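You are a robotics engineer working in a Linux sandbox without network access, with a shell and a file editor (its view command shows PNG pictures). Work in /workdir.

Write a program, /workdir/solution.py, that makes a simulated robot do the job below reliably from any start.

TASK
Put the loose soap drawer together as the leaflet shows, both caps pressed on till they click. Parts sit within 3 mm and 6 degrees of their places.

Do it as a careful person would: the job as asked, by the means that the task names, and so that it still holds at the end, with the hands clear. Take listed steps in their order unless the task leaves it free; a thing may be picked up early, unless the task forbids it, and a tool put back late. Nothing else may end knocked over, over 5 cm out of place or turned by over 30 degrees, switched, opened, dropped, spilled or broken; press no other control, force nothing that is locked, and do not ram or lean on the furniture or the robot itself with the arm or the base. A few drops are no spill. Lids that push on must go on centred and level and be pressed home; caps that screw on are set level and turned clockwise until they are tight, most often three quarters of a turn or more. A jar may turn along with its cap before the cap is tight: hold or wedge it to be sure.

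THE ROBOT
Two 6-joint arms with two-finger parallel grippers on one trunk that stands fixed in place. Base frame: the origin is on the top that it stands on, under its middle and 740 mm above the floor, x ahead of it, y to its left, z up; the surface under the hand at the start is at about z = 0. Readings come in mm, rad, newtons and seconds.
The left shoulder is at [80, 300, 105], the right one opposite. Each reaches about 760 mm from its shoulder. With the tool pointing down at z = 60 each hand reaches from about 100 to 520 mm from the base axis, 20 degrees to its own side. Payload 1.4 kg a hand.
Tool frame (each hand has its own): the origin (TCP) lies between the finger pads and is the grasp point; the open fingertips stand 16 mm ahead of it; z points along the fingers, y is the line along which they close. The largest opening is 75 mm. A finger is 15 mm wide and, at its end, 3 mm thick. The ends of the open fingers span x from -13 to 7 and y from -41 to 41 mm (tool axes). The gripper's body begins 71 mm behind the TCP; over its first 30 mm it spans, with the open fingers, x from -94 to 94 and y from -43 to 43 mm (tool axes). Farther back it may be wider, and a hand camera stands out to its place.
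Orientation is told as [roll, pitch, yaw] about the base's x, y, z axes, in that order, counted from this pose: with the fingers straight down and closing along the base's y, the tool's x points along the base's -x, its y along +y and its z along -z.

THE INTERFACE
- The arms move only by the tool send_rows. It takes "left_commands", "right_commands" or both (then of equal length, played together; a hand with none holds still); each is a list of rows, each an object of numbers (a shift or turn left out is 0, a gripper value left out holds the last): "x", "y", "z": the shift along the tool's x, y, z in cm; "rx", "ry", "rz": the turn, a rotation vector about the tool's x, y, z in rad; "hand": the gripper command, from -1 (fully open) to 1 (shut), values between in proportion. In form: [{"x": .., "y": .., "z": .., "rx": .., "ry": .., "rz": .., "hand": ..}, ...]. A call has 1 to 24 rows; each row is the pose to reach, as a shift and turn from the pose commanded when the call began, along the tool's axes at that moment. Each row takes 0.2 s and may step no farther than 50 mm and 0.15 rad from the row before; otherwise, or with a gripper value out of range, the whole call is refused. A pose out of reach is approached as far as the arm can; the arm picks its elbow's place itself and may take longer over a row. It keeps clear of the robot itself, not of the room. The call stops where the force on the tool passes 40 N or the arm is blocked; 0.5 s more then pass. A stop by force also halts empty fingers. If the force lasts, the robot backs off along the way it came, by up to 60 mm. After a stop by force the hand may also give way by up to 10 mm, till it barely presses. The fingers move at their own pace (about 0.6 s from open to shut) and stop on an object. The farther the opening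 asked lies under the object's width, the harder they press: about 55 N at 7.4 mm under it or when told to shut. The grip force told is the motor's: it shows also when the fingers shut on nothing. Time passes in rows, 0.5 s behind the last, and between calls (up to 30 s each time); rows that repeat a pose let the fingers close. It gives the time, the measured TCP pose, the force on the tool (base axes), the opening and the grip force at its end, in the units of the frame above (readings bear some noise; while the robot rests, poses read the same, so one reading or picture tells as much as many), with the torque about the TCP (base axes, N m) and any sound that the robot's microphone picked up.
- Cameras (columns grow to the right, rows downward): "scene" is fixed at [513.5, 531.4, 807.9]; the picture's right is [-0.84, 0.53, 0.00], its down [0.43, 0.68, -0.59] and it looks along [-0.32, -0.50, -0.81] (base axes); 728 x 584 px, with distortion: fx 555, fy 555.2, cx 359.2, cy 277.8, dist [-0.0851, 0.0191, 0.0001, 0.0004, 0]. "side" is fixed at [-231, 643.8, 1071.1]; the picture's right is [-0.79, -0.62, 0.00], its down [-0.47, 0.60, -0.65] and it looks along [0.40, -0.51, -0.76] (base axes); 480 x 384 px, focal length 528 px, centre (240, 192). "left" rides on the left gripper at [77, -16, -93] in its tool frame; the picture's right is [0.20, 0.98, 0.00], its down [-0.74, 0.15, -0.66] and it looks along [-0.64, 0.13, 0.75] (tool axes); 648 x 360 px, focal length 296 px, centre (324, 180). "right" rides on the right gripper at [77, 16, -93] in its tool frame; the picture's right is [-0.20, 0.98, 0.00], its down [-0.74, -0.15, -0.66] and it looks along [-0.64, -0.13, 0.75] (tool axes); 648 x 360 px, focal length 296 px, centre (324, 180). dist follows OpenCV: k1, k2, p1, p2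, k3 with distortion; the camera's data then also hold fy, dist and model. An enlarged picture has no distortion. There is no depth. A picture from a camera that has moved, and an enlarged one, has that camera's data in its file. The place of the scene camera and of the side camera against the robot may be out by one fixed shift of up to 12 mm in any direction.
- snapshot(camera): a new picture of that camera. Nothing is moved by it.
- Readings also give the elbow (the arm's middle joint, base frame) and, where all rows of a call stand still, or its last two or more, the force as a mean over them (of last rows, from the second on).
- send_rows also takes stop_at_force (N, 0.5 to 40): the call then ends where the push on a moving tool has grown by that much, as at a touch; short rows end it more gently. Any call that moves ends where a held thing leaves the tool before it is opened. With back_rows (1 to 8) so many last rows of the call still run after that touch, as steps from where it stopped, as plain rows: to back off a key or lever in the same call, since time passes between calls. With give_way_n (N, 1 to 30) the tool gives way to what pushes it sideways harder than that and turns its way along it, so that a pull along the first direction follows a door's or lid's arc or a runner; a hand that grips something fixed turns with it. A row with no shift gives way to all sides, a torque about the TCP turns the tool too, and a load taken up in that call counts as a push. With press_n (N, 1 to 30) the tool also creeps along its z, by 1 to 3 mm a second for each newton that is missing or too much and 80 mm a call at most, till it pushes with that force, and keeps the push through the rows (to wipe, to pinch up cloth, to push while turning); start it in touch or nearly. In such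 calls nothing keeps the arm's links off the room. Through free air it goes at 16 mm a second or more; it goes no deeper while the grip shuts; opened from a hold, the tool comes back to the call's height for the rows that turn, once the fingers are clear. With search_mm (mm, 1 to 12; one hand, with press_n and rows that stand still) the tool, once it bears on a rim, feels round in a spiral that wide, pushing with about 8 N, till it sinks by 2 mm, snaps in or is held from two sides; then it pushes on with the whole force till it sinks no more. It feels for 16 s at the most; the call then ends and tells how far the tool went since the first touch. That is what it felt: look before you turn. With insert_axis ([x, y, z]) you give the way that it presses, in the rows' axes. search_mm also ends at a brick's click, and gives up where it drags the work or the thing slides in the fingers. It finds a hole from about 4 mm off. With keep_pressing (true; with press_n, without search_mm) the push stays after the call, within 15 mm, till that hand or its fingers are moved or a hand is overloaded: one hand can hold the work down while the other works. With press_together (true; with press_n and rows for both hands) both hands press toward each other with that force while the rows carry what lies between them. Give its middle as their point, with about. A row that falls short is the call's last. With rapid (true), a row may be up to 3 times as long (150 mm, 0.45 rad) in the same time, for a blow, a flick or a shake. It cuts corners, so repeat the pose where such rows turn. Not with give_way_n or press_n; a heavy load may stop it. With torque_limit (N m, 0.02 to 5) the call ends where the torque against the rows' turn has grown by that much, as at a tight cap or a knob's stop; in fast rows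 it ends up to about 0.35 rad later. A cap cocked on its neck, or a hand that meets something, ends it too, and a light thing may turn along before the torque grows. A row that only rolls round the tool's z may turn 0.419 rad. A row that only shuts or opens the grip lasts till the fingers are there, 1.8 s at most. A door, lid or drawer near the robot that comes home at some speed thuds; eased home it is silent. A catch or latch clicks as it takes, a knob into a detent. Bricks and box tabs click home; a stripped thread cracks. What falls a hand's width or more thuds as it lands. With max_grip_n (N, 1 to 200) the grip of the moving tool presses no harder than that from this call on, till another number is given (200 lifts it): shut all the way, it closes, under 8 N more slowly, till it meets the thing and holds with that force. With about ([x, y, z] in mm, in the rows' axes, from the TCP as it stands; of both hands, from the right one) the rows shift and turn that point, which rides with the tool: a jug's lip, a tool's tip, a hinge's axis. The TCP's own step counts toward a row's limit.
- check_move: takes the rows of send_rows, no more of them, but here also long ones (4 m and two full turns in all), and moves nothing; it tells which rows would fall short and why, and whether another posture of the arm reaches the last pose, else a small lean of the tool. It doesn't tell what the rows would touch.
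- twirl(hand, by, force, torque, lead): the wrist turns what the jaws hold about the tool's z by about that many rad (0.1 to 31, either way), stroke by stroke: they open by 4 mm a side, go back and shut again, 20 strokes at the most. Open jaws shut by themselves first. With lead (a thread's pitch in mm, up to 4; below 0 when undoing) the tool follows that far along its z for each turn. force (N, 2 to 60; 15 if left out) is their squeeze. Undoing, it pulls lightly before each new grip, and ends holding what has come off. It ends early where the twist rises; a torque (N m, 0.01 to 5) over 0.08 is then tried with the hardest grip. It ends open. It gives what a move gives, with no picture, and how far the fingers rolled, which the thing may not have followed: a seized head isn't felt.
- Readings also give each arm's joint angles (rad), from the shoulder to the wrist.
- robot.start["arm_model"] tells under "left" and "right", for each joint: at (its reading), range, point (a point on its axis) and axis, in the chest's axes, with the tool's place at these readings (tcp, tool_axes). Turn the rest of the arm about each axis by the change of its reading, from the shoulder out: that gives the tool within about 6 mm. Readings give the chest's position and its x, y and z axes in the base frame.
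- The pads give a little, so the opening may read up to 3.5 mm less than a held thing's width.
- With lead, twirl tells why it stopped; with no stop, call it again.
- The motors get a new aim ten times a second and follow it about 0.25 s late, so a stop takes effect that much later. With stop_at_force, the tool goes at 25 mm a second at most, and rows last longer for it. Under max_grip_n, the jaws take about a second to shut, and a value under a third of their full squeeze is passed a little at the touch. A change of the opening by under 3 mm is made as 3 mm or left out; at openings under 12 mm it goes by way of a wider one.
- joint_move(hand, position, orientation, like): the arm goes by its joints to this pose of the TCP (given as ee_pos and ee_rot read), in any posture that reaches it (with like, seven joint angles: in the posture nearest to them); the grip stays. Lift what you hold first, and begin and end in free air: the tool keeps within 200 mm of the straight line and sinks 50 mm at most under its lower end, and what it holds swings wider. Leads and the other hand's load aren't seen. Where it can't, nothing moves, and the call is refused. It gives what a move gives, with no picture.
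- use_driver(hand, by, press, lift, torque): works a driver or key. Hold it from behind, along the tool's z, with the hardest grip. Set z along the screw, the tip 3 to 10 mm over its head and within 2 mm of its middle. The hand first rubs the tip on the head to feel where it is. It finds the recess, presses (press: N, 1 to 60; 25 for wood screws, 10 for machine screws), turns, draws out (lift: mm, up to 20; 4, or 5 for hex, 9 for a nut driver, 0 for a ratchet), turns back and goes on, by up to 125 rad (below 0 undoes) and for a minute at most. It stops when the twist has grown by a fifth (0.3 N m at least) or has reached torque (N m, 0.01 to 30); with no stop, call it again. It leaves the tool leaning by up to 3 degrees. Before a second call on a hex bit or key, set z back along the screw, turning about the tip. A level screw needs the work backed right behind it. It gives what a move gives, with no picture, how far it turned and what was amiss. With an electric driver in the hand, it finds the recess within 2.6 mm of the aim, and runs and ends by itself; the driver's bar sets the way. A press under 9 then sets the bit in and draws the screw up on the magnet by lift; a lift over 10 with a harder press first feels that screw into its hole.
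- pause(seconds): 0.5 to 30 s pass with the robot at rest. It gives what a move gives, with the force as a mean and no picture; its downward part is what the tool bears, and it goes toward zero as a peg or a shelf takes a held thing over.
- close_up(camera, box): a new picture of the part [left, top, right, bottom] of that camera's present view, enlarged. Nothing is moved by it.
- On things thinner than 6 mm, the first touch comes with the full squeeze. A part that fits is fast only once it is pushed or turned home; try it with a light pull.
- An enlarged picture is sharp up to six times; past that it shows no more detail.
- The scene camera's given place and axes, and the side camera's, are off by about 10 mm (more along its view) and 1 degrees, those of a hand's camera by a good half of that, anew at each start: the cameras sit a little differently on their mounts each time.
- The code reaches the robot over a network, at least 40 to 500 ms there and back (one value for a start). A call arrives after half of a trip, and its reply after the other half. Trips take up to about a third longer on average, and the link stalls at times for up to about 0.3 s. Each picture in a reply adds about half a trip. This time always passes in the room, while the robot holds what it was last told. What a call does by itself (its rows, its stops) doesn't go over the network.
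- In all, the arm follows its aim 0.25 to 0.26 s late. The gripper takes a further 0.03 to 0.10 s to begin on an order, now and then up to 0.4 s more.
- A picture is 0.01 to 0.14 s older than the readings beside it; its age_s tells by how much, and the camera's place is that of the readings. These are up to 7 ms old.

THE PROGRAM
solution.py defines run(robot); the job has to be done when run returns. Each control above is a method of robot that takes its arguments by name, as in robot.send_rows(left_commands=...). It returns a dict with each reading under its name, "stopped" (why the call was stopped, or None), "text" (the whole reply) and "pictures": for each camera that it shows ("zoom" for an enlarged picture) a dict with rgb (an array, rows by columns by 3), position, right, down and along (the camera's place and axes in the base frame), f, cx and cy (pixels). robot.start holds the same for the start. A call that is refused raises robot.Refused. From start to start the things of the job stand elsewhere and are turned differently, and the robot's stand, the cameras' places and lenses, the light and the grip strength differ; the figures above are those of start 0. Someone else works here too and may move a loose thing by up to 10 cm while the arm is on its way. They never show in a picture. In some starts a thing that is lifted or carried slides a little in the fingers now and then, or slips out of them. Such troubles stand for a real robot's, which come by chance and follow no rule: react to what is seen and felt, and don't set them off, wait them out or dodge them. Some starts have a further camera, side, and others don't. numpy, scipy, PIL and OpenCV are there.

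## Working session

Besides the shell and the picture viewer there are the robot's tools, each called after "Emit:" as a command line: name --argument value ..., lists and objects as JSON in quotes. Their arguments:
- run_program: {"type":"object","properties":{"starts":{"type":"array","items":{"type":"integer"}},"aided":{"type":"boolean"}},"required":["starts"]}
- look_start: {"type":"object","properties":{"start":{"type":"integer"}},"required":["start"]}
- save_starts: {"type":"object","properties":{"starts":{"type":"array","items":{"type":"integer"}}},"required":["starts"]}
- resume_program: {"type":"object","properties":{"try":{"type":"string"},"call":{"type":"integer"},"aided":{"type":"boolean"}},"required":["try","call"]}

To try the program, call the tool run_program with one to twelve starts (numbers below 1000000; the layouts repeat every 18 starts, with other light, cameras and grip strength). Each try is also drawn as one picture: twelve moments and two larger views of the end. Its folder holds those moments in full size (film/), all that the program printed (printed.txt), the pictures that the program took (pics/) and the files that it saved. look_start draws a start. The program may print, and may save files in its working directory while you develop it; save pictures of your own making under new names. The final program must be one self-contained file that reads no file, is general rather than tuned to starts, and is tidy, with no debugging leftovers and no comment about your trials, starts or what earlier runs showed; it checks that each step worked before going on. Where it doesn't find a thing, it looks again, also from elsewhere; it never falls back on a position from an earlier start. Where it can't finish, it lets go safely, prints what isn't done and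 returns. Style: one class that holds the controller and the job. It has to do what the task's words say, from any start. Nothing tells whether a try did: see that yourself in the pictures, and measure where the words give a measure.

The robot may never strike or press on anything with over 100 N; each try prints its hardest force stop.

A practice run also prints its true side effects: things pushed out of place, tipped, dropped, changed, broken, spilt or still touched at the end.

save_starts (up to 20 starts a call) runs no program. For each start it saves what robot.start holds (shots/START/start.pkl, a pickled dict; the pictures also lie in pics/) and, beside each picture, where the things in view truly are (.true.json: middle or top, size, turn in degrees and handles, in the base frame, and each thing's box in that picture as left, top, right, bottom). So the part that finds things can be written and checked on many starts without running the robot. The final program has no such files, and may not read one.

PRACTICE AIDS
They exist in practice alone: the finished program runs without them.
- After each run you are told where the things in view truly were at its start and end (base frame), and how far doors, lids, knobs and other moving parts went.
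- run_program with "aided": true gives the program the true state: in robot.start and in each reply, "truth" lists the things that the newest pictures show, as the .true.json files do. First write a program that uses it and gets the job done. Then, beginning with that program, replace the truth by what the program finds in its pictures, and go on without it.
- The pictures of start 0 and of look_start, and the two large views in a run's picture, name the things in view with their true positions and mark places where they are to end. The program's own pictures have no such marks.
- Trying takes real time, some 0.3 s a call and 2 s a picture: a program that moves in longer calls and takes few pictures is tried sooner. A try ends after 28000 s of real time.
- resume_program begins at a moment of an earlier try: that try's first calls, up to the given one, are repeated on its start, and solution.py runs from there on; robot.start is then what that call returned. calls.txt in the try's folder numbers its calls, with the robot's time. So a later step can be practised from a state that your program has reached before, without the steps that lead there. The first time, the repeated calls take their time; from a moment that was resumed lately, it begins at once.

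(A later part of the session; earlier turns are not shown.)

Emit:
run_program --starts '[36,37,38,41,42,43,44,48,13,50,51,53]' --aided true

```text
start 36: the program ran to its end; ended at 34 s after 17 calls; force stops 0; side effects: none; picture: runs/009_start36/film.png
truly, at the start (base frame, mm): long divider middle [272.0, 226.0, 22.0], turned -88.0 degrees; short divider middle [395.0, 366.0, 40.0], turned -88.0 degrees; liquid gate middle [315.0, 364.0, 40.0], turned -88.0 degrees; softener cup middle [348.0, -78.0, 39.0], turned -78.0 degrees; prewash sieve middle [268.0, -210.0, 38.0], turned 18.0 degrees; level float middle [219.0, 298.0, 23.0], turned 19.0 degrees; drawer front panel middle [452.0, -102.0, 47.0], turned -88.0 degrees; siphon cap middle [403.0, -4.0, 21.0], turned -140.0 degrees; release catch middle [415.0, -142.0, 22.0], turned 147.0 degrees; soap drawer middle [352.0, 114.0, 42.0], turned -88.0 degrees; soap drawer parts board middle [342.0, 115.0, 12.0], turned -88.0 degrees; soap drawer leaflet middle [607.0, 107.0, 133.0], turned -85.0 degrees; small yellow t-shirt middle [264.0, 600.0, 30.0], its own corners (two of the hem, then the upper outer ends) [[210.0, 582.0, 1.0], [221.0, 645.0, 1.0], [243.0, 694.0, 1.0], [309.0, 583.0, 1.0]], the middle of its top edge [250.0, 650.0, 33.0], 21% lying open
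truly, at the end (base frame, mm): long divider middle [272.0, 226.0, 22.0], turned -88.0 degrees; short divider middle [395.0, 366.0, 40.0], turned -88.0 degrees; liquid gate middle [315.0, 364.0, 40.0], turned -88.0 degrees; softener cup middle [348.0, -78.0, 39.0], turned -78.0 degrees; prewash sieve middle [268.0, -210.0, 38.0], turned 18.0 degrees; level float middle [219.0, 298.0, 23.0], turned 19.0 degrees; drawer front panel middle [452.0, -102.0, 47.0], turned -88.0 degrees; siphon cap middle [403.0, -4.0, 21.0], turned -140.0 degrees; release catch middle [415.0, -142.0, 22.0], turned 147.0 degrees; hand towel middle [115.0, -481.0, 433.0], its own corners [[-6.0, -487.0, 305.0], [233.0, -488.0, 307.0], [230.0, -465.0, 315.0], [-3.0, -476.0, 316.0]], 6% lying open; soap drawer middle [352.0, 114.0, 42.0], turned -88.0 degrees; soap drawer parts board middle [342.0, 115.0, 12.0], turned -88.0 degrees; small yellow t-shirt middle [264.0, 600.0, 30.0], its own corners (two of the hem, then the upper outer ends) [[210.0, 582.0, 1.0], [221.0, 645.0, 1.0], [243.0, 694.0, 1.0], [309.0, 583.0, 1.0]], the middle of its top edge [250.0, 650.0, 33.0], 21% lying open; soap drawer leaflet middle [607.0, 107.0, 133.0], turned -85.0 degrees
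toured 32.6 0.3730110099999999 8

start 37: the program ran to its end; ended at 30 s after 17 calls; force stops 0; side effects: none; picture: runs/009_start37/film.png
truly, at the start (base frame, mm): long divider middle [274.0, 235.0, 40.0], turned -89.0 degrees; short divider middle [332.0, 341.0, 40.0], turned -89.0 degrees; liquid gate middle [252.0, 340.0, 40.0], turned -89.0 degrees; softener cup middle [247.0, -65.0, 39.0], turned -89.0 degrees; prewash sieve middle [197.0, -227.0, 38.0], turned 34.0 degrees; level float middle [182.0, 289.0, 23.0], turned 114.0 degrees; drawer front panel middle [395.0, -245.0, 46.0], turned -57.0 degrees; siphon cap middle [240.0, -122.0, 21.0], turned 35.0 degrees; release catch middle [199.0, -155.0, 22.0], turned -113.0 degrees; soap drawer leaflet middle [547.0, 124.0, 133.0], turned -90.0 degrees; soap drawer middle [285.0, 90.0, 42.0], turned -89.0 degrees; soap drawer parts board middle [275.0, 90.0, 12.0], turned -89.0 degrees; small yellow t-shirt middle [205.0, 576.0, 30.0], its own corners (two of the hem, then the upper outer ends) [[151.0, 559.0, 1.0], [162.0, 622.0, 1.0], [185.0, 671.0, 1.0], [249.0, 559.0, 1.0]], the middle of its top edge [192.0, 627.0, 33.0], 21% lying open
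truly, at the end (base frame, mm): long divider middle [274.0, 235.0, 40.0], turned -89.0 degrees; short divider middle [332.0, 341.0, 40.0], turned -89.0 degrees; liquid gate middle [252.0, 340.0, 40.0], turned -89.0 degrees; softener cup middle [247.0, -65.0, 39.0], turned -89.0 degrees; prewash sieve middle [197.0, -227.0, 38.0], turned 34.0 degrees; level float middle [182.0, 289.0, 23.0], turned 114.0 degrees; drawer front panel middle [395.0, -245.0, 46.0], turned -57.0 degrees; siphon cap middle [240.0, -122.0, 21.0], turned 35.0 degrees; release catch middle [199.0, -155.0, 22.0], turned -113.0 degrees; soap drawer middle [285.0, 90.0, 42.0], turned -89.0 degrees; soap drawer parts board middle [275.0, 90.0, 12.0], turned -89.0 degrees; soap drawer leaflet middle [547.0, 124.0, 133.0], turned -90.0 degrees; hand towel middle [39.0, -501.0, 433.0], its own corners [[-82.0, -506.0, 305.0], [157.0, -511.0, 307.0], [154.0, -488.0, 315.0], [-79.0, -495.0, 316.0]], 6% lying open; small yellow t-shirt middle [205.0, 576.0, 30.0], its own corners (two of the hem, then the upper outer ends) [[151.0, 559.0, 1.0], [162.0, 622.0, 1.0], [185.0, 671.0, 1.0], [249.0, 559.0, 1.0]], the middle of its top edge [192.0, 627.0, 33.0], 21% lying open
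toured 29.2 0.38707669999999994 8

start 38: the program ran to its end; ended at 29 s after 17 calls; force stops 0; side effects: none; picture: runs/009_start38/film.png
truly, at the start (base frame, mm): long divider middle [350.0, 124.0, 40.0], turned -97.0 degrees; short divider middle [423.0, 221.0, 40.0], turned -97.0 degrees; liquid gate middle [343.0, 230.0, 40.0], turned -97.0 degrees; softener cup middle [309.0, -181.0, 39.0], turned -42.0 degrees; prewash sieve middle [217.0, -314.0, 38.0], turned -161.0 degrees; level float middle [228.0, 126.0, 23.0], turned -23.0 degrees; drawer front panel middle [421.0, -273.0, 47.0], turned 82.0 degrees; siphon cap middle [393.0, -167.0, 22.0], turned -27.0 degrees; release catch middle [278.0, -363.0, 10.0], turned 59.0 degrees; small yellow t-shirt middle [328.0, 471.0, 30.0], its own corners (two of the hem, then the upper outer ends) [[273.0, 462.0, 1.0], [293.0, 522.0, 1.0], [322.0, 568.0, 1.0], [370.0, 448.0, 1.0]], the middle of its top edge [323.0, 523.0, 33.0], 21% lying open; soap drawer middle [342.0, -21.0, 42.0], turned -97.0 degrees; soap drawer parts board middle [332.0, -20.0, 12.0], turned -97.0 degrees; soap drawer leaflet middle [588.0, -33.0, 133.0], turned -96.0 degrees
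truly, at the end (base frame, mm): long divider middle [350.0, 124.0, 40.0], turned -97.0 degrees; short divider middle [423.0, 221.0, 40.0], turned -97.0 degrees; liquid gate middle [343.0, 230.0, 40.0], turned -97.0 degrees; softener cup middle [309.0, -181.0, 39.0], turned -42.0 degrees; prewash sieve middle [217.0, -314.0, 38.0], turned -161.0 degrees; level float middle [228.0, 126.0, 23.0], turned -23.0 degrees; drawer front panel middle [421.0, -273.0, 47.0], turned 82.0 degrees; siphon cap middle [393.0, -167.0, 22.0], turned -27.0 degrees; release catch middle [278.0, -363.0, 10.0], turned 59.0 degrees; small yellow t-shirt middle [328.0, 471.0, 30.0], its own corners (two of the hem, then the upper outer ends) [[273.0, 462.0, 1.0], [293.0, 522.0, 1.0], [322.0, 568.0, 1.0], [370.0, 448.0, 1.0]], the middle of its top edge [323.0, 523.0, 33.0], 21% lying open; soap drawer middle [342.0, -21.0, 42.0], turned -97.0 degrees; soap drawer parts board middle [332.0, -20.0, 12.0], turned -97.0 degrees; hand towel middle [18.0, -574.0, 433.0], its own corners [[-103.0, -562.0, 305.0], [133.0, -599.0, 307.0], [134.0, -576.0, 315.0], [-98.0, -552.0, 316.0]], 6% lying open; soap drawer leaflet middle [588.0, -33.0, 133.0], turned -96.0 degrees
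toured 28.2 0.33875569000000005 8

start 41: the program ran to its end; ended at 28 s after 17 calls; force stops 0; side effects: none; picture: runs/009_start41/film.png
truly, at the start (base frame, mm): long divider middle [342.0, 150.0, 40.0], turned -80.0 degrees; short divider middle [383.0, 264.0, 40.0], turned -80.0 degrees; liquid gate middle [304.0, 250.0, 40.0], turned -80.0 degrees; softener cup middle [381.0, -170.0, 39.0], turned -158.0 degrees; prewash sieve middle [387.0, -303.0, 38.0], turned 154.0 degrees; level float middle [207.0, 298.0, 23.0], turned -160.0 degrees; drawer front panel middle [508.0, -191.0, 47.0], turned -80.0 degrees; siphon cap middle [451.0, -143.0, 22.0], turned -24.0 degrees; release catch middle [454.0, -218.0, 22.0], turned -94.0 degrees; small yellow t-shirt middle [219.0, 475.0, 30.0], its own corners (two of the hem, then the upper outer ends) [[168.0, 450.0, 1.0], [170.0, 514.0, 1.0], [184.0, 566.0, 1.0], [266.0, 466.0, 1.0]], the middle of its top edge [198.0, 524.0, 33.0], 21% lying open; soap drawer middle [377.0, 9.0, 42.0], turned -80.0 degrees; soap drawer parts board middle [368.0, 7.0, 12.0], turned -80.0 degrees; soap drawer leaflet middle [635.0, 34.0, 133.0], turned -79.0 degrees
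truly, at the end (base frame, mm): long divider middle [342.0, 150.0, 40.0], turned -80.0 degrees; short divider middle [383.0, 264.0, 40.0], turned -80.0 degrees; liquid gate middle [304.0, 250.0, 40.0], turned -80.0 degrees; softener cup middle [381.0, -170.0, 39.0], turned -158.0 degrees; prewash sieve middle [387.0, -303.0, 38.0], turned 154.0 degrees; level float middle [207.0, 298.0, 23.0], turned -160.0 degrees; drawer front panel middle [508.0, -191.0, 47.0], turned -80.0 degrees; siphon cap middle [451.0, -143.0, 22.0], turned -24.0 degrees; release catch middle [454.0, -218.0, 22.0], turned -94.0 degrees; small yellow t-shirt middle [219.0, 475.0, 30.0], its own corners (two of the hem, then the upper outer ends) [[168.0, 450.0, 1.0], [170.0, 514.0, 1.0], [184.0, 566.0, 1.0], [266.0, 466.0, 1.0]], the middle of its top edge [198.0, 524.0, 33.0], 21% lying open; hand towel middle [230.0, -615.0, 433.0], its own corners [[111.0, -639.0, 305.0], [348.0, -605.0, 307.0], [342.0, -583.0, 315.0], [113.0, -628.0, 316.0]], 6% lying open; soap drawer middle [377.0, 9.0, 42.0], turned -80.0 degrees; soap drawer parts board middle [368.0, 7.0, 12.0], turned -80.0 degrees
toured 28.0 0.3503267299999999 8

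start 42: the program ran to its end; ended at 28 s after 17 calls; force stops 0; side effects: none; picture: runs/009_start42/film.png
truly, at the start (base frame, mm): long divider middle [341.0, 167.0, 40.0], turned -82.0 degrees; short divider middle [385.0, 279.0, 40.0], turned -82.0 degrees; liquid gate middle [305.0, 268.0, 40.0], turned -82.0 degrees; softener cup middle [355.0, -135.0, 39.0], turned -82.0 degrees; prewash sieve middle [420.0, -281.0, 38.0], turned 7.0 degrees; level float middle [184.0, 137.0, 11.0], turned -78.0 degrees; drawer front panel middle [496.0, -179.0, 47.0], turned -82.0 degrees; siphon cap middle [429.0, -184.0, 22.0], turned -41.0 degrees; release catch middle [366.0, -328.0, 9.0], turned -168.0 degrees; small yellow t-shirt middle [226.0, 495.0, 30.0], its own corners (two of the hem, then the upper outer ends) [[175.0, 471.0, 1.0], [178.0, 535.0, 1.0], [194.0, 587.0, 1.0], [273.0, 484.0, 1.0]], the middle of its top edge [207.0, 544.0, 33.0], 21% lying open; soap drawer middle [372.0, 25.0, 42.0], turned -82.0 degrees; soap drawer parts board middle [362.0, 23.0, 12.0], turned -82.0 degrees; soap drawer leaflet middle [620.0, 52.0, 133.0], turned -85.0 degrees; shower head body middle [536.0, 337.0, -169.0], turned -82.0 degrees; shower head parts board middle [543.0, 338.0, -198.0], turned -82.0 degrees
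truly, at the end (base frame, mm): long divider middle [341.0, 167.0, 40.0], turned -82.0 degrees; short divider middle [385.0, 279.0, 40.0], turned -82.0 degrees; liquid gate middle [305.0, 268.0, 40.0], turned -82.0 degrees; softener cup middle [355.0, -135.0, 39.0], turned -82.0 degrees; prewash sieve middle [420.0, -281.0, 38.0], turned 7.0 degrees; level float middle [184.0, 137.0, 11.0], turned -78.0 degrees; drawer front panel middle [496.0, -179.0, 47.0], turned -82.0 degrees; siphon cap middle [429.0, -184.0, 22.0], turned -41.0 degrees; release catch middle [366.0, -328.0, 9.0], turned -168.0 degrees; small yellow t-shirt middle [226.0, 495.0, 30.0], its own corners (two of the hem, then the upper outer ends) [[175.0, 471.0, 1.0], [178.0, 535.0, 1.0], [194.0, 587.0, 1.0], [273.0, 484.0, 1.0]], the middle of its top edge [207.0, 544.0, 33.0], 21% lying open; hand towel middle [207.0, -595.0, 433.0], its own corners [[88.0, -616.0, 305.0], [325.0, -588.0, 307.0], [319.0, -566.0, 315.0], [89.0, -604.0, 316.0]], 6% lying open; soap drawer middle [372.0, 25.0, 42.0], turned -82.0 degrees; soap drawer parts board middle [362.0, 23.0, 12.0], turned -82.0 degrees; soap drawer leaflet middle [620.0, 52.0, 133.0], turned -85.0 degrees
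toured 27.5 0.38892545 8

start 43: the program ran to its end; ended at 30 s after 17 calls; force stops 0; side effects: none; picture: runs/009_start43/film.png
truly, at the start (base frame, mm): long divider middle [368.0, 75.0, 24.0], turned -103.0 degrees; short divider middle [449.0, 179.0, 40.0], turned -103.0 degrees; liquid gate middle [371.0, 198.0, 40.0], turned -103.0 degrees; softener cup middle [226.0, -193.0, 39.0], turned -177.0 degrees; prewash sieve middle [231.0, -349.0, 38.0], turned 99.0 degrees; level float middle [222.0, 216.0, 11.0], turned 64.0 degrees; drawer front panel middle [383.0, -288.0, 47.0], turned -103.0 degrees; siphon cap middle [288.0, -238.0, 21.0], turned 170.0 degrees; release catch middle [412.0, -365.0, 9.0], turned -108.0 degrees; small yellow t-shirt middle [382.0, 439.0, 30.0], its own corners (two of the hem, then the upper outer ends) [[326.0, 435.0, 1.0], [352.0, 493.0, 1.0], [386.0, 536.0, 1.0], [421.0, 411.0, 1.0]], the middle of its top edge [382.0, 491.0, 33.0], 21% lying open; soap drawer middle [343.0, -53.0, 42.0], turned -103.0 degrees; soap drawer leaflet middle [590.0, -89.0, 133.0], turned -104.0 degrees; soap drawer parts board middle [333.0, -50.0, 12.0], turned -103.0 degrees
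truly, at the end (base frame, mm): long divider middle [368.0, 75.0, 24.0], turned -103.0 degrees; short divider middle [449.0, 179.0, 40.0], turned -103.0 degrees; liquid gate middle [371.0, 198.0, 40.0], turned -103.0 degrees; softener cup middle [226.0, -193.0, 39.0], turned -177.0 degrees; prewash sieve middle [231.0, -349.0, 38.0], turned 99.0 degrees; level float middle [222.0, 216.0, 11.0], turned 64.0 degrees; drawer front panel middle [383.0, -288.0, 47.0], turned -103.0 degrees; siphon cap middle [288.0, -238.0, 21.0], turned 170.0 degrees; release catch middle [412.0, -365.0, 9.0], turned -108.0 degrees; small yellow t-shirt middle [382.0, 439.0, 30.0], its own corners (two of the hem, then the upper outer ends) [[326.0, 435.0, 1.0], [352.0, 493.0, 1.0], [386.0, 536.0, 1.0], [421.0, 411.0, 1.0]], the middle of its top edge [382.0, 491.0, 33.0], 21% lying open; soap drawer middle [343.0, -53.0, 42.0], turned -103.0 degrees; soap drawer parts board middle [333.0, -50.0, 12.0], turned -103.0 degrees; soap drawer leaflet middle [590.0, -89.0, 133.0], turned -104.0 degrees
toured 29.4 0.35082043000000007 8

start 44: the program ran to its end; ended at 30 s after 17 calls; force stops 0; side effects: none; picture: runs/009_start44/film.png
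truly, at the start (base frame, mm): long divider middle [409.0, 176.0, 40.0], turned -104.0 degrees; short divider middle [493.0, 263.0, 40.0], turned -104.0 degrees; liquid gate middle [415.0, 282.0, 40.0], turned -104.0 degrees; softener cup middle [320.0, -138.0, 39.0], turned -155.0 degrees; prewash sieve middle [225.0, -255.0, 38.0], turned 121.0 degrees; level float middle [281.0, 322.0, 11.0], turned 56.0 degrees; drawer front panel middle [419.0, -204.0, 47.0], turned -104.0 degrees; siphon cap middle [417.0, 135.0, 22.0], turned -22.0 degrees; release catch middle [286.0, -273.0, 22.0], turned -115.0 degrees; small yellow t-shirt middle [430.0, 523.0, 30.0], its own corners (two of the hem, then the upper outer ends) [[374.0, 520.0, 1.0], [401.0, 578.0, 1.0], [436.0, 620.0, 1.0], [469.0, 495.0, 1.0]], the middle of its top edge [431.0, 575.0, 33.0], 21% lying open; soap drawer middle [383.0, 33.0, 42.0], turned -104.0 degrees; soap drawer parts board middle [373.0, 35.0, 12.0], turned -104.0 degrees; soap drawer leaflet middle [642.0, -13.0, 133.0], turned -106.0 degrees
truly, at the end (base frame, mm): long divider middle [409.0, 176.0, 40.0], turned -104.0 degrees; short divider middle [493.0, 263.0, 40.0], turned -104.0 degrees; liquid gate middle [415.0, 282.0, 40.0], turned -104.0 degrees; softener cup middle [320.0, -138.0, 39.0], turned -155.0 degrees; prewash sieve middle [225.0, -255.0, 38.0], turned 121.0 degrees; level float middle [281.0, 322.0, 11.0], turned 56.0 degrees; drawer front panel middle [419.0, -204.0, 47.0], turned -104.0 degrees; siphon cap middle [417.0, 135.0, 22.0], turned -22.0 degrees; release catch middle [286.0, -273.0, 22.0], turned -115.0 degrees; small yellow t-shirt middle [430.0, 523.0, 30.0], its own corners (two of the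 hem, then the upper outer ends) [[374.0, 520.0, 1.0], [401.0, 578.0, 1.0], [436.0, 620.0, 1.0], [469.0, 495.0, 1.0]], the middle of its top edge [431.0, 575.0, 33.0], 21% lying open; soap drawer middle [383.0, 33.0, 42.0], turned -104.0 degrees; soap drawer parts board middle [373.0, 35.0, 12.0], turned -104.0 degrees; hand towel middle [-8.0, -475.0, 433.0], its own corners [[-126.0, -449.0, 305.0], [103.0, -515.0, 307.0], [107.0, -492.0, 315.0], [-120.0, -439.0, 316.0]], 6% lying open
toured 29.4 0.3960153590000002 8

start 48: the program ran to its end; ended at 29 s after 17 calls; force stops 0; side effects: none; picture: runs/009_start48/film.png
truly, at the start (base frame, mm): long divider middle [502.0, 295.0, 18.0], turned -110.0 degrees; short divider middle [458.0, 339.0, 40.0], turned -96.0 degrees; liquid gate middle [378.0, 348.0, 40.0], turned -96.0 degrees; softener cup middle [273.0, -49.0, 39.0], turned 93.0 degrees; prewash sieve middle [260.0, -237.0, 34.0], turned 87.0 degrees; level float middle [228.0, 319.0, 11.0], turned -100.0 degrees; drawer front panel middle [469.0, -149.0, 47.0], turned -97.0 degrees; siphon cap middle [408.0, -66.0, 21.0], turned -119.0 degrees; release catch middle [352.0, -247.0, 9.0], turned 172.0 degrees; soap drawer middle [380.0, 96.0, 42.0], turned -96.0 degrees; soap drawer parts board middle [370.0, 97.0, 12.0], turned -96.0 degrees; small yellow t-shirt middle [361.0, 589.0, 30.0], its own corners (two of the hem, then the upper outer ends) [[305.0, 578.0, 1.0], [324.0, 639.0, 1.0], [353.0, 686.0, 1.0], [403.0, 566.0, 1.0]], the middle of its top edge [354.0, 641.0, 33.0], 21% lying open; soap drawer leaflet middle [637.0, 65.0, 133.0], turned -96.0 degrees
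truly, at the end (base frame, mm): long divider middle [502.0, 295.0, 18.0], turned -110.0 degrees; short divider middle [458.0, 339.0, 40.0], turned -96.0 degrees; liquid gate middle [378.0, 348.0, 40.0], turned -96.0 degrees; softener cup middle [273.0, -49.0, 39.0], turned 93.0 degrees; prewash sieve middle [260.0, -237.0, 34.0], turned 87.0 degrees; level float middle [228.0, 319.0, 11.0], turned -100.0 degrees; drawer front panel middle [469.0, -149.0, 47.0], turned -97.0 degrees; siphon cap middle [408.0, -66.0, 21.0], turned -119.0 degrees; release catch middle [352.0, -247.0, 9.0], turned 172.0 degrees; hand towel middle [62.0, -460.0, 433.0], its own corners [[-59.0, -450.0, 305.0], [178.0, -484.0, 307.0], [178.0, -461.0, 315.0], [-54.0, -439.0, 316.0]], 6% lying open; soap drawer middle [380.0, 96.0, 42.0], turned -96.0 degrees; soap drawer parts board middle [370.0, 97.0, 12.0], turned -96.0 degrees; small yellow t-shirt middle [361.0, 589.0, 30.0], its own corners (two of the hem, then the upper outer ends) [[305.0, 578.0, 1.0], [324.0, 639.0, 1.0], [353.0, 686.0, 1.0], [403.0, 566.0, 1.0]], the middle of its top edge [354.0, 641.0, 33.0], 21% lying open; soap drawer leaflet middle [637.0, 65.0, 133.0], turned -96.0 degrees
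toured 28.6 0.37058435 8

start 13: the program ran to its end; ended at 29 s after 17 calls; force stops 0; side effects: none; picture: runs/009_start13/film.png
truly, at the start (base frame, mm): long divider middle [355.0, 214.0, 40.0], turned -174.0 degrees; short divider middle [383.0, 268.0, 40.0], turned -87.0 degrees; liquid gate middle [303.0, 265.0, 40.0], turned -87.0 degrees; softener cup middle [259.0, -145.0, 39.0], turned 158.0 degrees; prewash sieve middle [266.0, -266.0, 38.0], turned 137.0 degrees; level float middle [137.0, 284.0, 11.0], turned -68.0 degrees; drawer front panel middle [448.0, -199.0, 47.0], turned -87.0 degrees; siphon cap middle [407.0, -102.0, 21.0], turned -61.0 degrees; release catch middle [449.0, -350.0, 10.0], turned 125.0 degrees; soap drawer leaflet middle [592.0, 108.0, 133.0], turned -89.0 degrees; small yellow t-shirt middle [247.0, 499.0, 30.0], its own corners (two of the hem, then the upper outer ends) [[194.0, 481.0, 1.0], [203.0, 544.0, 1.0], [225.0, 594.0, 1.0], [292.0, 484.0, 1.0]], the middle of its top edge [233.0, 550.0, 33.0], 21% lying open; soap drawer middle [344.0, 16.0, 42.0], turned -87.0 degrees; soap drawer parts board middle [334.0, 16.0, 12.0], turned -87.0 degrees; shower head parts board middle [546.0, 311.0, -198.0], turned -87.0 degrees
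truly, at the end (base frame, mm): long divider middle [355.0, 214.0, 40.0], turned -174.0 degrees; short divider middle [383.0, 268.0, 40.0], turned -87.0 degrees; liquid gate middle [303.0, 265.0, 40.0], turned -87.0 degrees; softener cup middle [259.0, -145.0, 39.0], turned 158.0 degrees; prewash sieve middle [266.0, -266.0, 38.0], turned 137.0 degrees; level float middle [137.0, 284.0, 11.0], turned -68.0 degrees; drawer front panel middle [448.0, -199.0, 47.0], turned -87.0 degrees; siphon cap middle [407.0, -102.0, 21.0], turned -61.0 degrees; release catch middle [449.0, -350.0, 10.0], turned 125.0 degrees; small yellow t-shirt middle [247.0, 499.0, 30.0], its own corners (two of the hem, then the upper outer ends) [[194.0, 481.0, 1.0], [203.0, 544.0, 1.0], [225.0, 594.0, 1.0], [292.0, 484.0, 1.0]], the middle of its top edge [233.0, 550.0, 33.0], 21% lying open; soap drawer middle [344.0, 16.0, 42.0], turned -87.0 degrees; soap drawer leaflet middle [592.0, 108.0, 133.0], turned -89.0 degrees; soap drawer parts board middle [334.0, 16.0, 12.0], turned -87.0 degrees
toured 28.8 0.4027581899999999 8

start 50: the program ran to its end; ended at 31 s after 17 calls; force stops 0; side effects: none; picture: runs/009_start50/film.png
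truly, at the start (base frame, mm): long divider middle [403.0, 131.0, 33.0], turned 91.0 degrees; short divider middle [417.0, 285.0, 40.0], turned -88.0 degrees; liquid gate middle [337.0, 282.0, 40.0], turned -88.0 degrees; softener cup middle [290.0, -135.0, 39.0], turned -33.0 degrees; prewash sieve middle [298.0, -264.0, 38.0], turned -97.0 degrees; level float middle [183.0, 215.0, 11.0], turned 33.0 degrees; drawer front panel middle [508.0, -234.0, 47.0], turned -88.0 degrees; siphon cap middle [472.0, -80.0, 21.0], turned -173.0 degrees; release catch middle [372.0, -238.0, 22.0], turned -67.0 degrees; small yellow t-shirt middle [285.0, 518.0, 30.0], its own corners (two of the hem, then the upper outer ends) [[231.0, 499.0, 1.0], [241.0, 562.0, 1.0], [263.0, 612.0, 1.0], [330.0, 501.0, 1.0]], the middle of its top edge [271.0, 568.0, 33.0], 21% lying open; soap drawer middle [376.0, 33.0, 42.0], turned -88.0 degrees; soap drawer parts board middle [366.0, 33.0, 12.0], turned -88.0 degrees; soap drawer leaflet middle [626.0, 42.0, 133.0], turned -88.0 degrees
truly, at the end (base frame, mm): long divider middle [403.0, 131.0, 33.0], turned 91.0 degrees; short divider middle [417.0, 285.0, 40.0], turned -88.0 degrees; liquid gate middle [337.0, 282.0, 40.0], turned -88.0 degrees; softener cup middle [290.0, -135.0, 39.0], turned -33.0 degrees; prewash sieve middle [298.0, -264.0, 38.0], turned -97.0 degrees; level float middle [183.0, 215.0, 11.0], turned 33.0 degrees; drawer front panel middle [508.0, -234.0, 47.0], turned -88.0 degrees; siphon cap middle [472.0, -80.0, 21.0], turned -173.0 degrees; release catch middle [372.0, -238.0, 22.0], turned -67.0 degrees; small yellow t-shirt middle [285.0, 518.0, 30.0], its own corners (two of the hem, then the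 upper outer ends) [[231.0, 499.0, 1.0], [241.0, 562.0, 1.0], [263.0, 612.0, 1.0], [330.0, 501.0, 1.0]], the middle of its top edge [271.0, 568.0, 33.0], 21% lying open; soap drawer middle [376.0, 33.0, 42.0], turned -88.0 degrees; soap drawer parts board middle [366.0, 33.0, 12.0], turned -88.0 degrees
toured 30.4 0.34752273999999994 8

start 51: the program ran to its end; ended at 28 s after 17 calls; force stops 0; side effects: none; picture: runs/009_start51/film.png
truly, at the start (base frame, mm): long divider middle [425.0, 186.0, 21.0], turned 71.0 degrees; short divider middle [441.0, 326.0, 40.0], turned -97.0 degrees; liquid gate middle [361.0, 336.0, 40.0], turned -97.0 degrees; softener cup middle [357.0, -107.0, 39.0], turned -18.0 degrees; prewash sieve middle [227.0, -229.0, 38.0], turned -4.0 degrees; level float middle [259.0, 315.0, 23.0], turned 53.0 degrees; drawer front panel middle [427.0, -146.0, 47.0], turned -97.0 degrees; siphon cap middle [276.0, -111.0, 21.0], turned 140.0 degrees; release catch middle [326.0, -211.0, 22.0], turned -30.0 degrees; soap drawer middle [361.0, 84.0, 42.0], turned -97.0 degrees; soap drawer parts board middle [351.0, 85.0, 12.0], turned -97.0 degrees; small yellow t-shirt middle [346.0, 577.0, 30.0], its own corners (two of the hem, then the upper outer ends) [[290.0, 567.0, 1.0], [310.0, 628.0, 1.0], [339.0, 674.0, 1.0], [388.0, 554.0, 1.0]], the middle of its top edge [340.0, 629.0, 33.0], 21% lying open; soap drawer leaflet middle [621.0, 59.0, 133.0], turned -96.0 degrees
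truly, at the end (base frame, mm): long divider middle [425.0, 186.0, 21.0], turned 71.0 degrees; short divider middle [441.0, 326.0, 40.0], turned -97.0 degrees; liquid gate middle [361.0, 336.0, 40.0], turned -97.0 degrees; softener cup middle [357.0, -107.0, 39.0], turned -18.0 degrees; prewash sieve middle [227.0, -229.0, 38.0], turned -4.0 degrees; level float middle [259.0, 315.0, 23.0], turned 53.0 degrees; drawer front panel middle [427.0, -146.0, 47.0], turned -97.0 degrees; siphon cap middle [276.0, -111.0, 21.0], turned 140.0 degrees; release catch middle [326.0, -211.0, 22.0], turned -30.0 degrees; soap drawer middle [361.0, 84.0, 42.0], turned -97.0 degrees; hand towel middle [37.0, -469.0, 433.0], its own corners [[-83.0, -458.0, 305.0], [152.0, -494.0, 307.0], [153.0, -471.0, 315.0], [-79.0, -447.0, 316.0]], 6% lying open; soap drawer parts board middle [351.0, 85.0, 12.0], turned -97.0 degrees; small yellow t-shirt middle [346.0, 577.0, 30.0], its own corners (two of the hem, then the upper outer ends) [[290.0, 567.0, 1.0], [310.0, 628.0, 1.0], [339.0, 674.0, 1.0], [388.0, 554.0, 1.0]], the middle of its top edge [340.0, 629.0, 33.0], 21% lying open; soap drawer leaflet middle [621.0, 59.0, 133.0], turned -96.0 degrees
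toured 27.6 0.36291766000000003 8

start 53: the program ran to its end; ended at 29 s after 17 calls; force stops 0; side effects: none; picture: runs/009_start53/film.png
truly, at the start (base frame, mm): long divider middle [405.0, 190.0, 40.0], turned -101.0 degrees; short divider middle [484.0, 281.0, 40.0], turned -101.0 degrees; liquid gate middle [406.0, 297.0, 40.0], turned -101.0 degrees; softener cup middle [319.0, -99.0, 39.0], turned -101.0 degrees; prewash sieve middle [244.0, -276.0, 35.0], turned 56.0 degrees; level float middle [350.0, 375.0, 23.0], turned -43.0 degrees; drawer front panel middle [434.0, -276.0, 47.0], turned 50.0 degrees; siphon cap middle [256.0, -148.0, 22.0], turned -41.0 degrees; release catch middle [323.0, -271.0, 22.0], turned 15.0 degrees; small yellow t-shirt middle [406.0, 538.0, 30.0], its own corners (two of the hem, then the upper outer ends) [[350.0, 532.0, 1.0], [374.0, 591.0, 1.0], [406.0, 635.0, 1.0], [447.0, 512.0, 1.0]], the middle of its top edge [404.0, 590.0, 33.0], 21% lying open; soap drawer middle [388.0, 45.0, 42.0], turned -101.0 degrees; soap drawer parts board middle [378.0, 47.0, 12.0], turned -101.0 degrees; soap drawer leaflet middle [662.0, 105.0, 133.0], turned -103.0 degrees
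truly, at the end (base frame, mm): long divider middle [405.0, 190.0, 40.0], turned -101.0 degrees; short divider middle [484.0, 281.0, 40.0], turned -101.0 degrees; liquid gate middle [406.0, 297.0, 40.0], turned -101.0 degrees; softener cup middle [319.0, -99.0, 39.0], turned -101.0 degrees; prewash sieve middle [244.0, -276.0, 35.0], turned 56.0 degrees; level float middle [350.0, 375.0, 23.0], turned -43.0 degrees; drawer front panel middle [434.0, -276.0, 47.0], turned 50.0 degrees; siphon cap middle [256.0, -148.0, 22.0], turned -41.0 degrees; release catch middle [323.0, -271.0, 22.0], turned 15.0 degrees; small yellow t-shirt middle [406.0, 538.0, 30.0], its own corners (two of the hem, then the upper outer ends) [[350.0, 532.0, 1.0], [374.0, 591.0, 1.0], [406.0, 635.0, 1.0], [447.0, 512.0, 1.0]], the middle of its top edge [404.0, 590.0, 33.0], 21% lying open; hand towel middle [28.0, -485.0, 433.0], its own corners [[-92.0, -465.0, 305.0], [141.0, -517.0, 307.0], [143.0, -494.0, 315.0], [-87.0, -455.0, 316.0]], 6% lying open; soap drawer middle [388.0, 45.0, 42.0], turned -101.0 degrees; soap drawer parts board middle [378.0, 47.0, 12.0], turned -101.0 degrees; soap drawer leaflet middle [662.0, 105.0, 133.0], turned -103.0 degrees
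toured 29.0 0.3745429800000002 8
```

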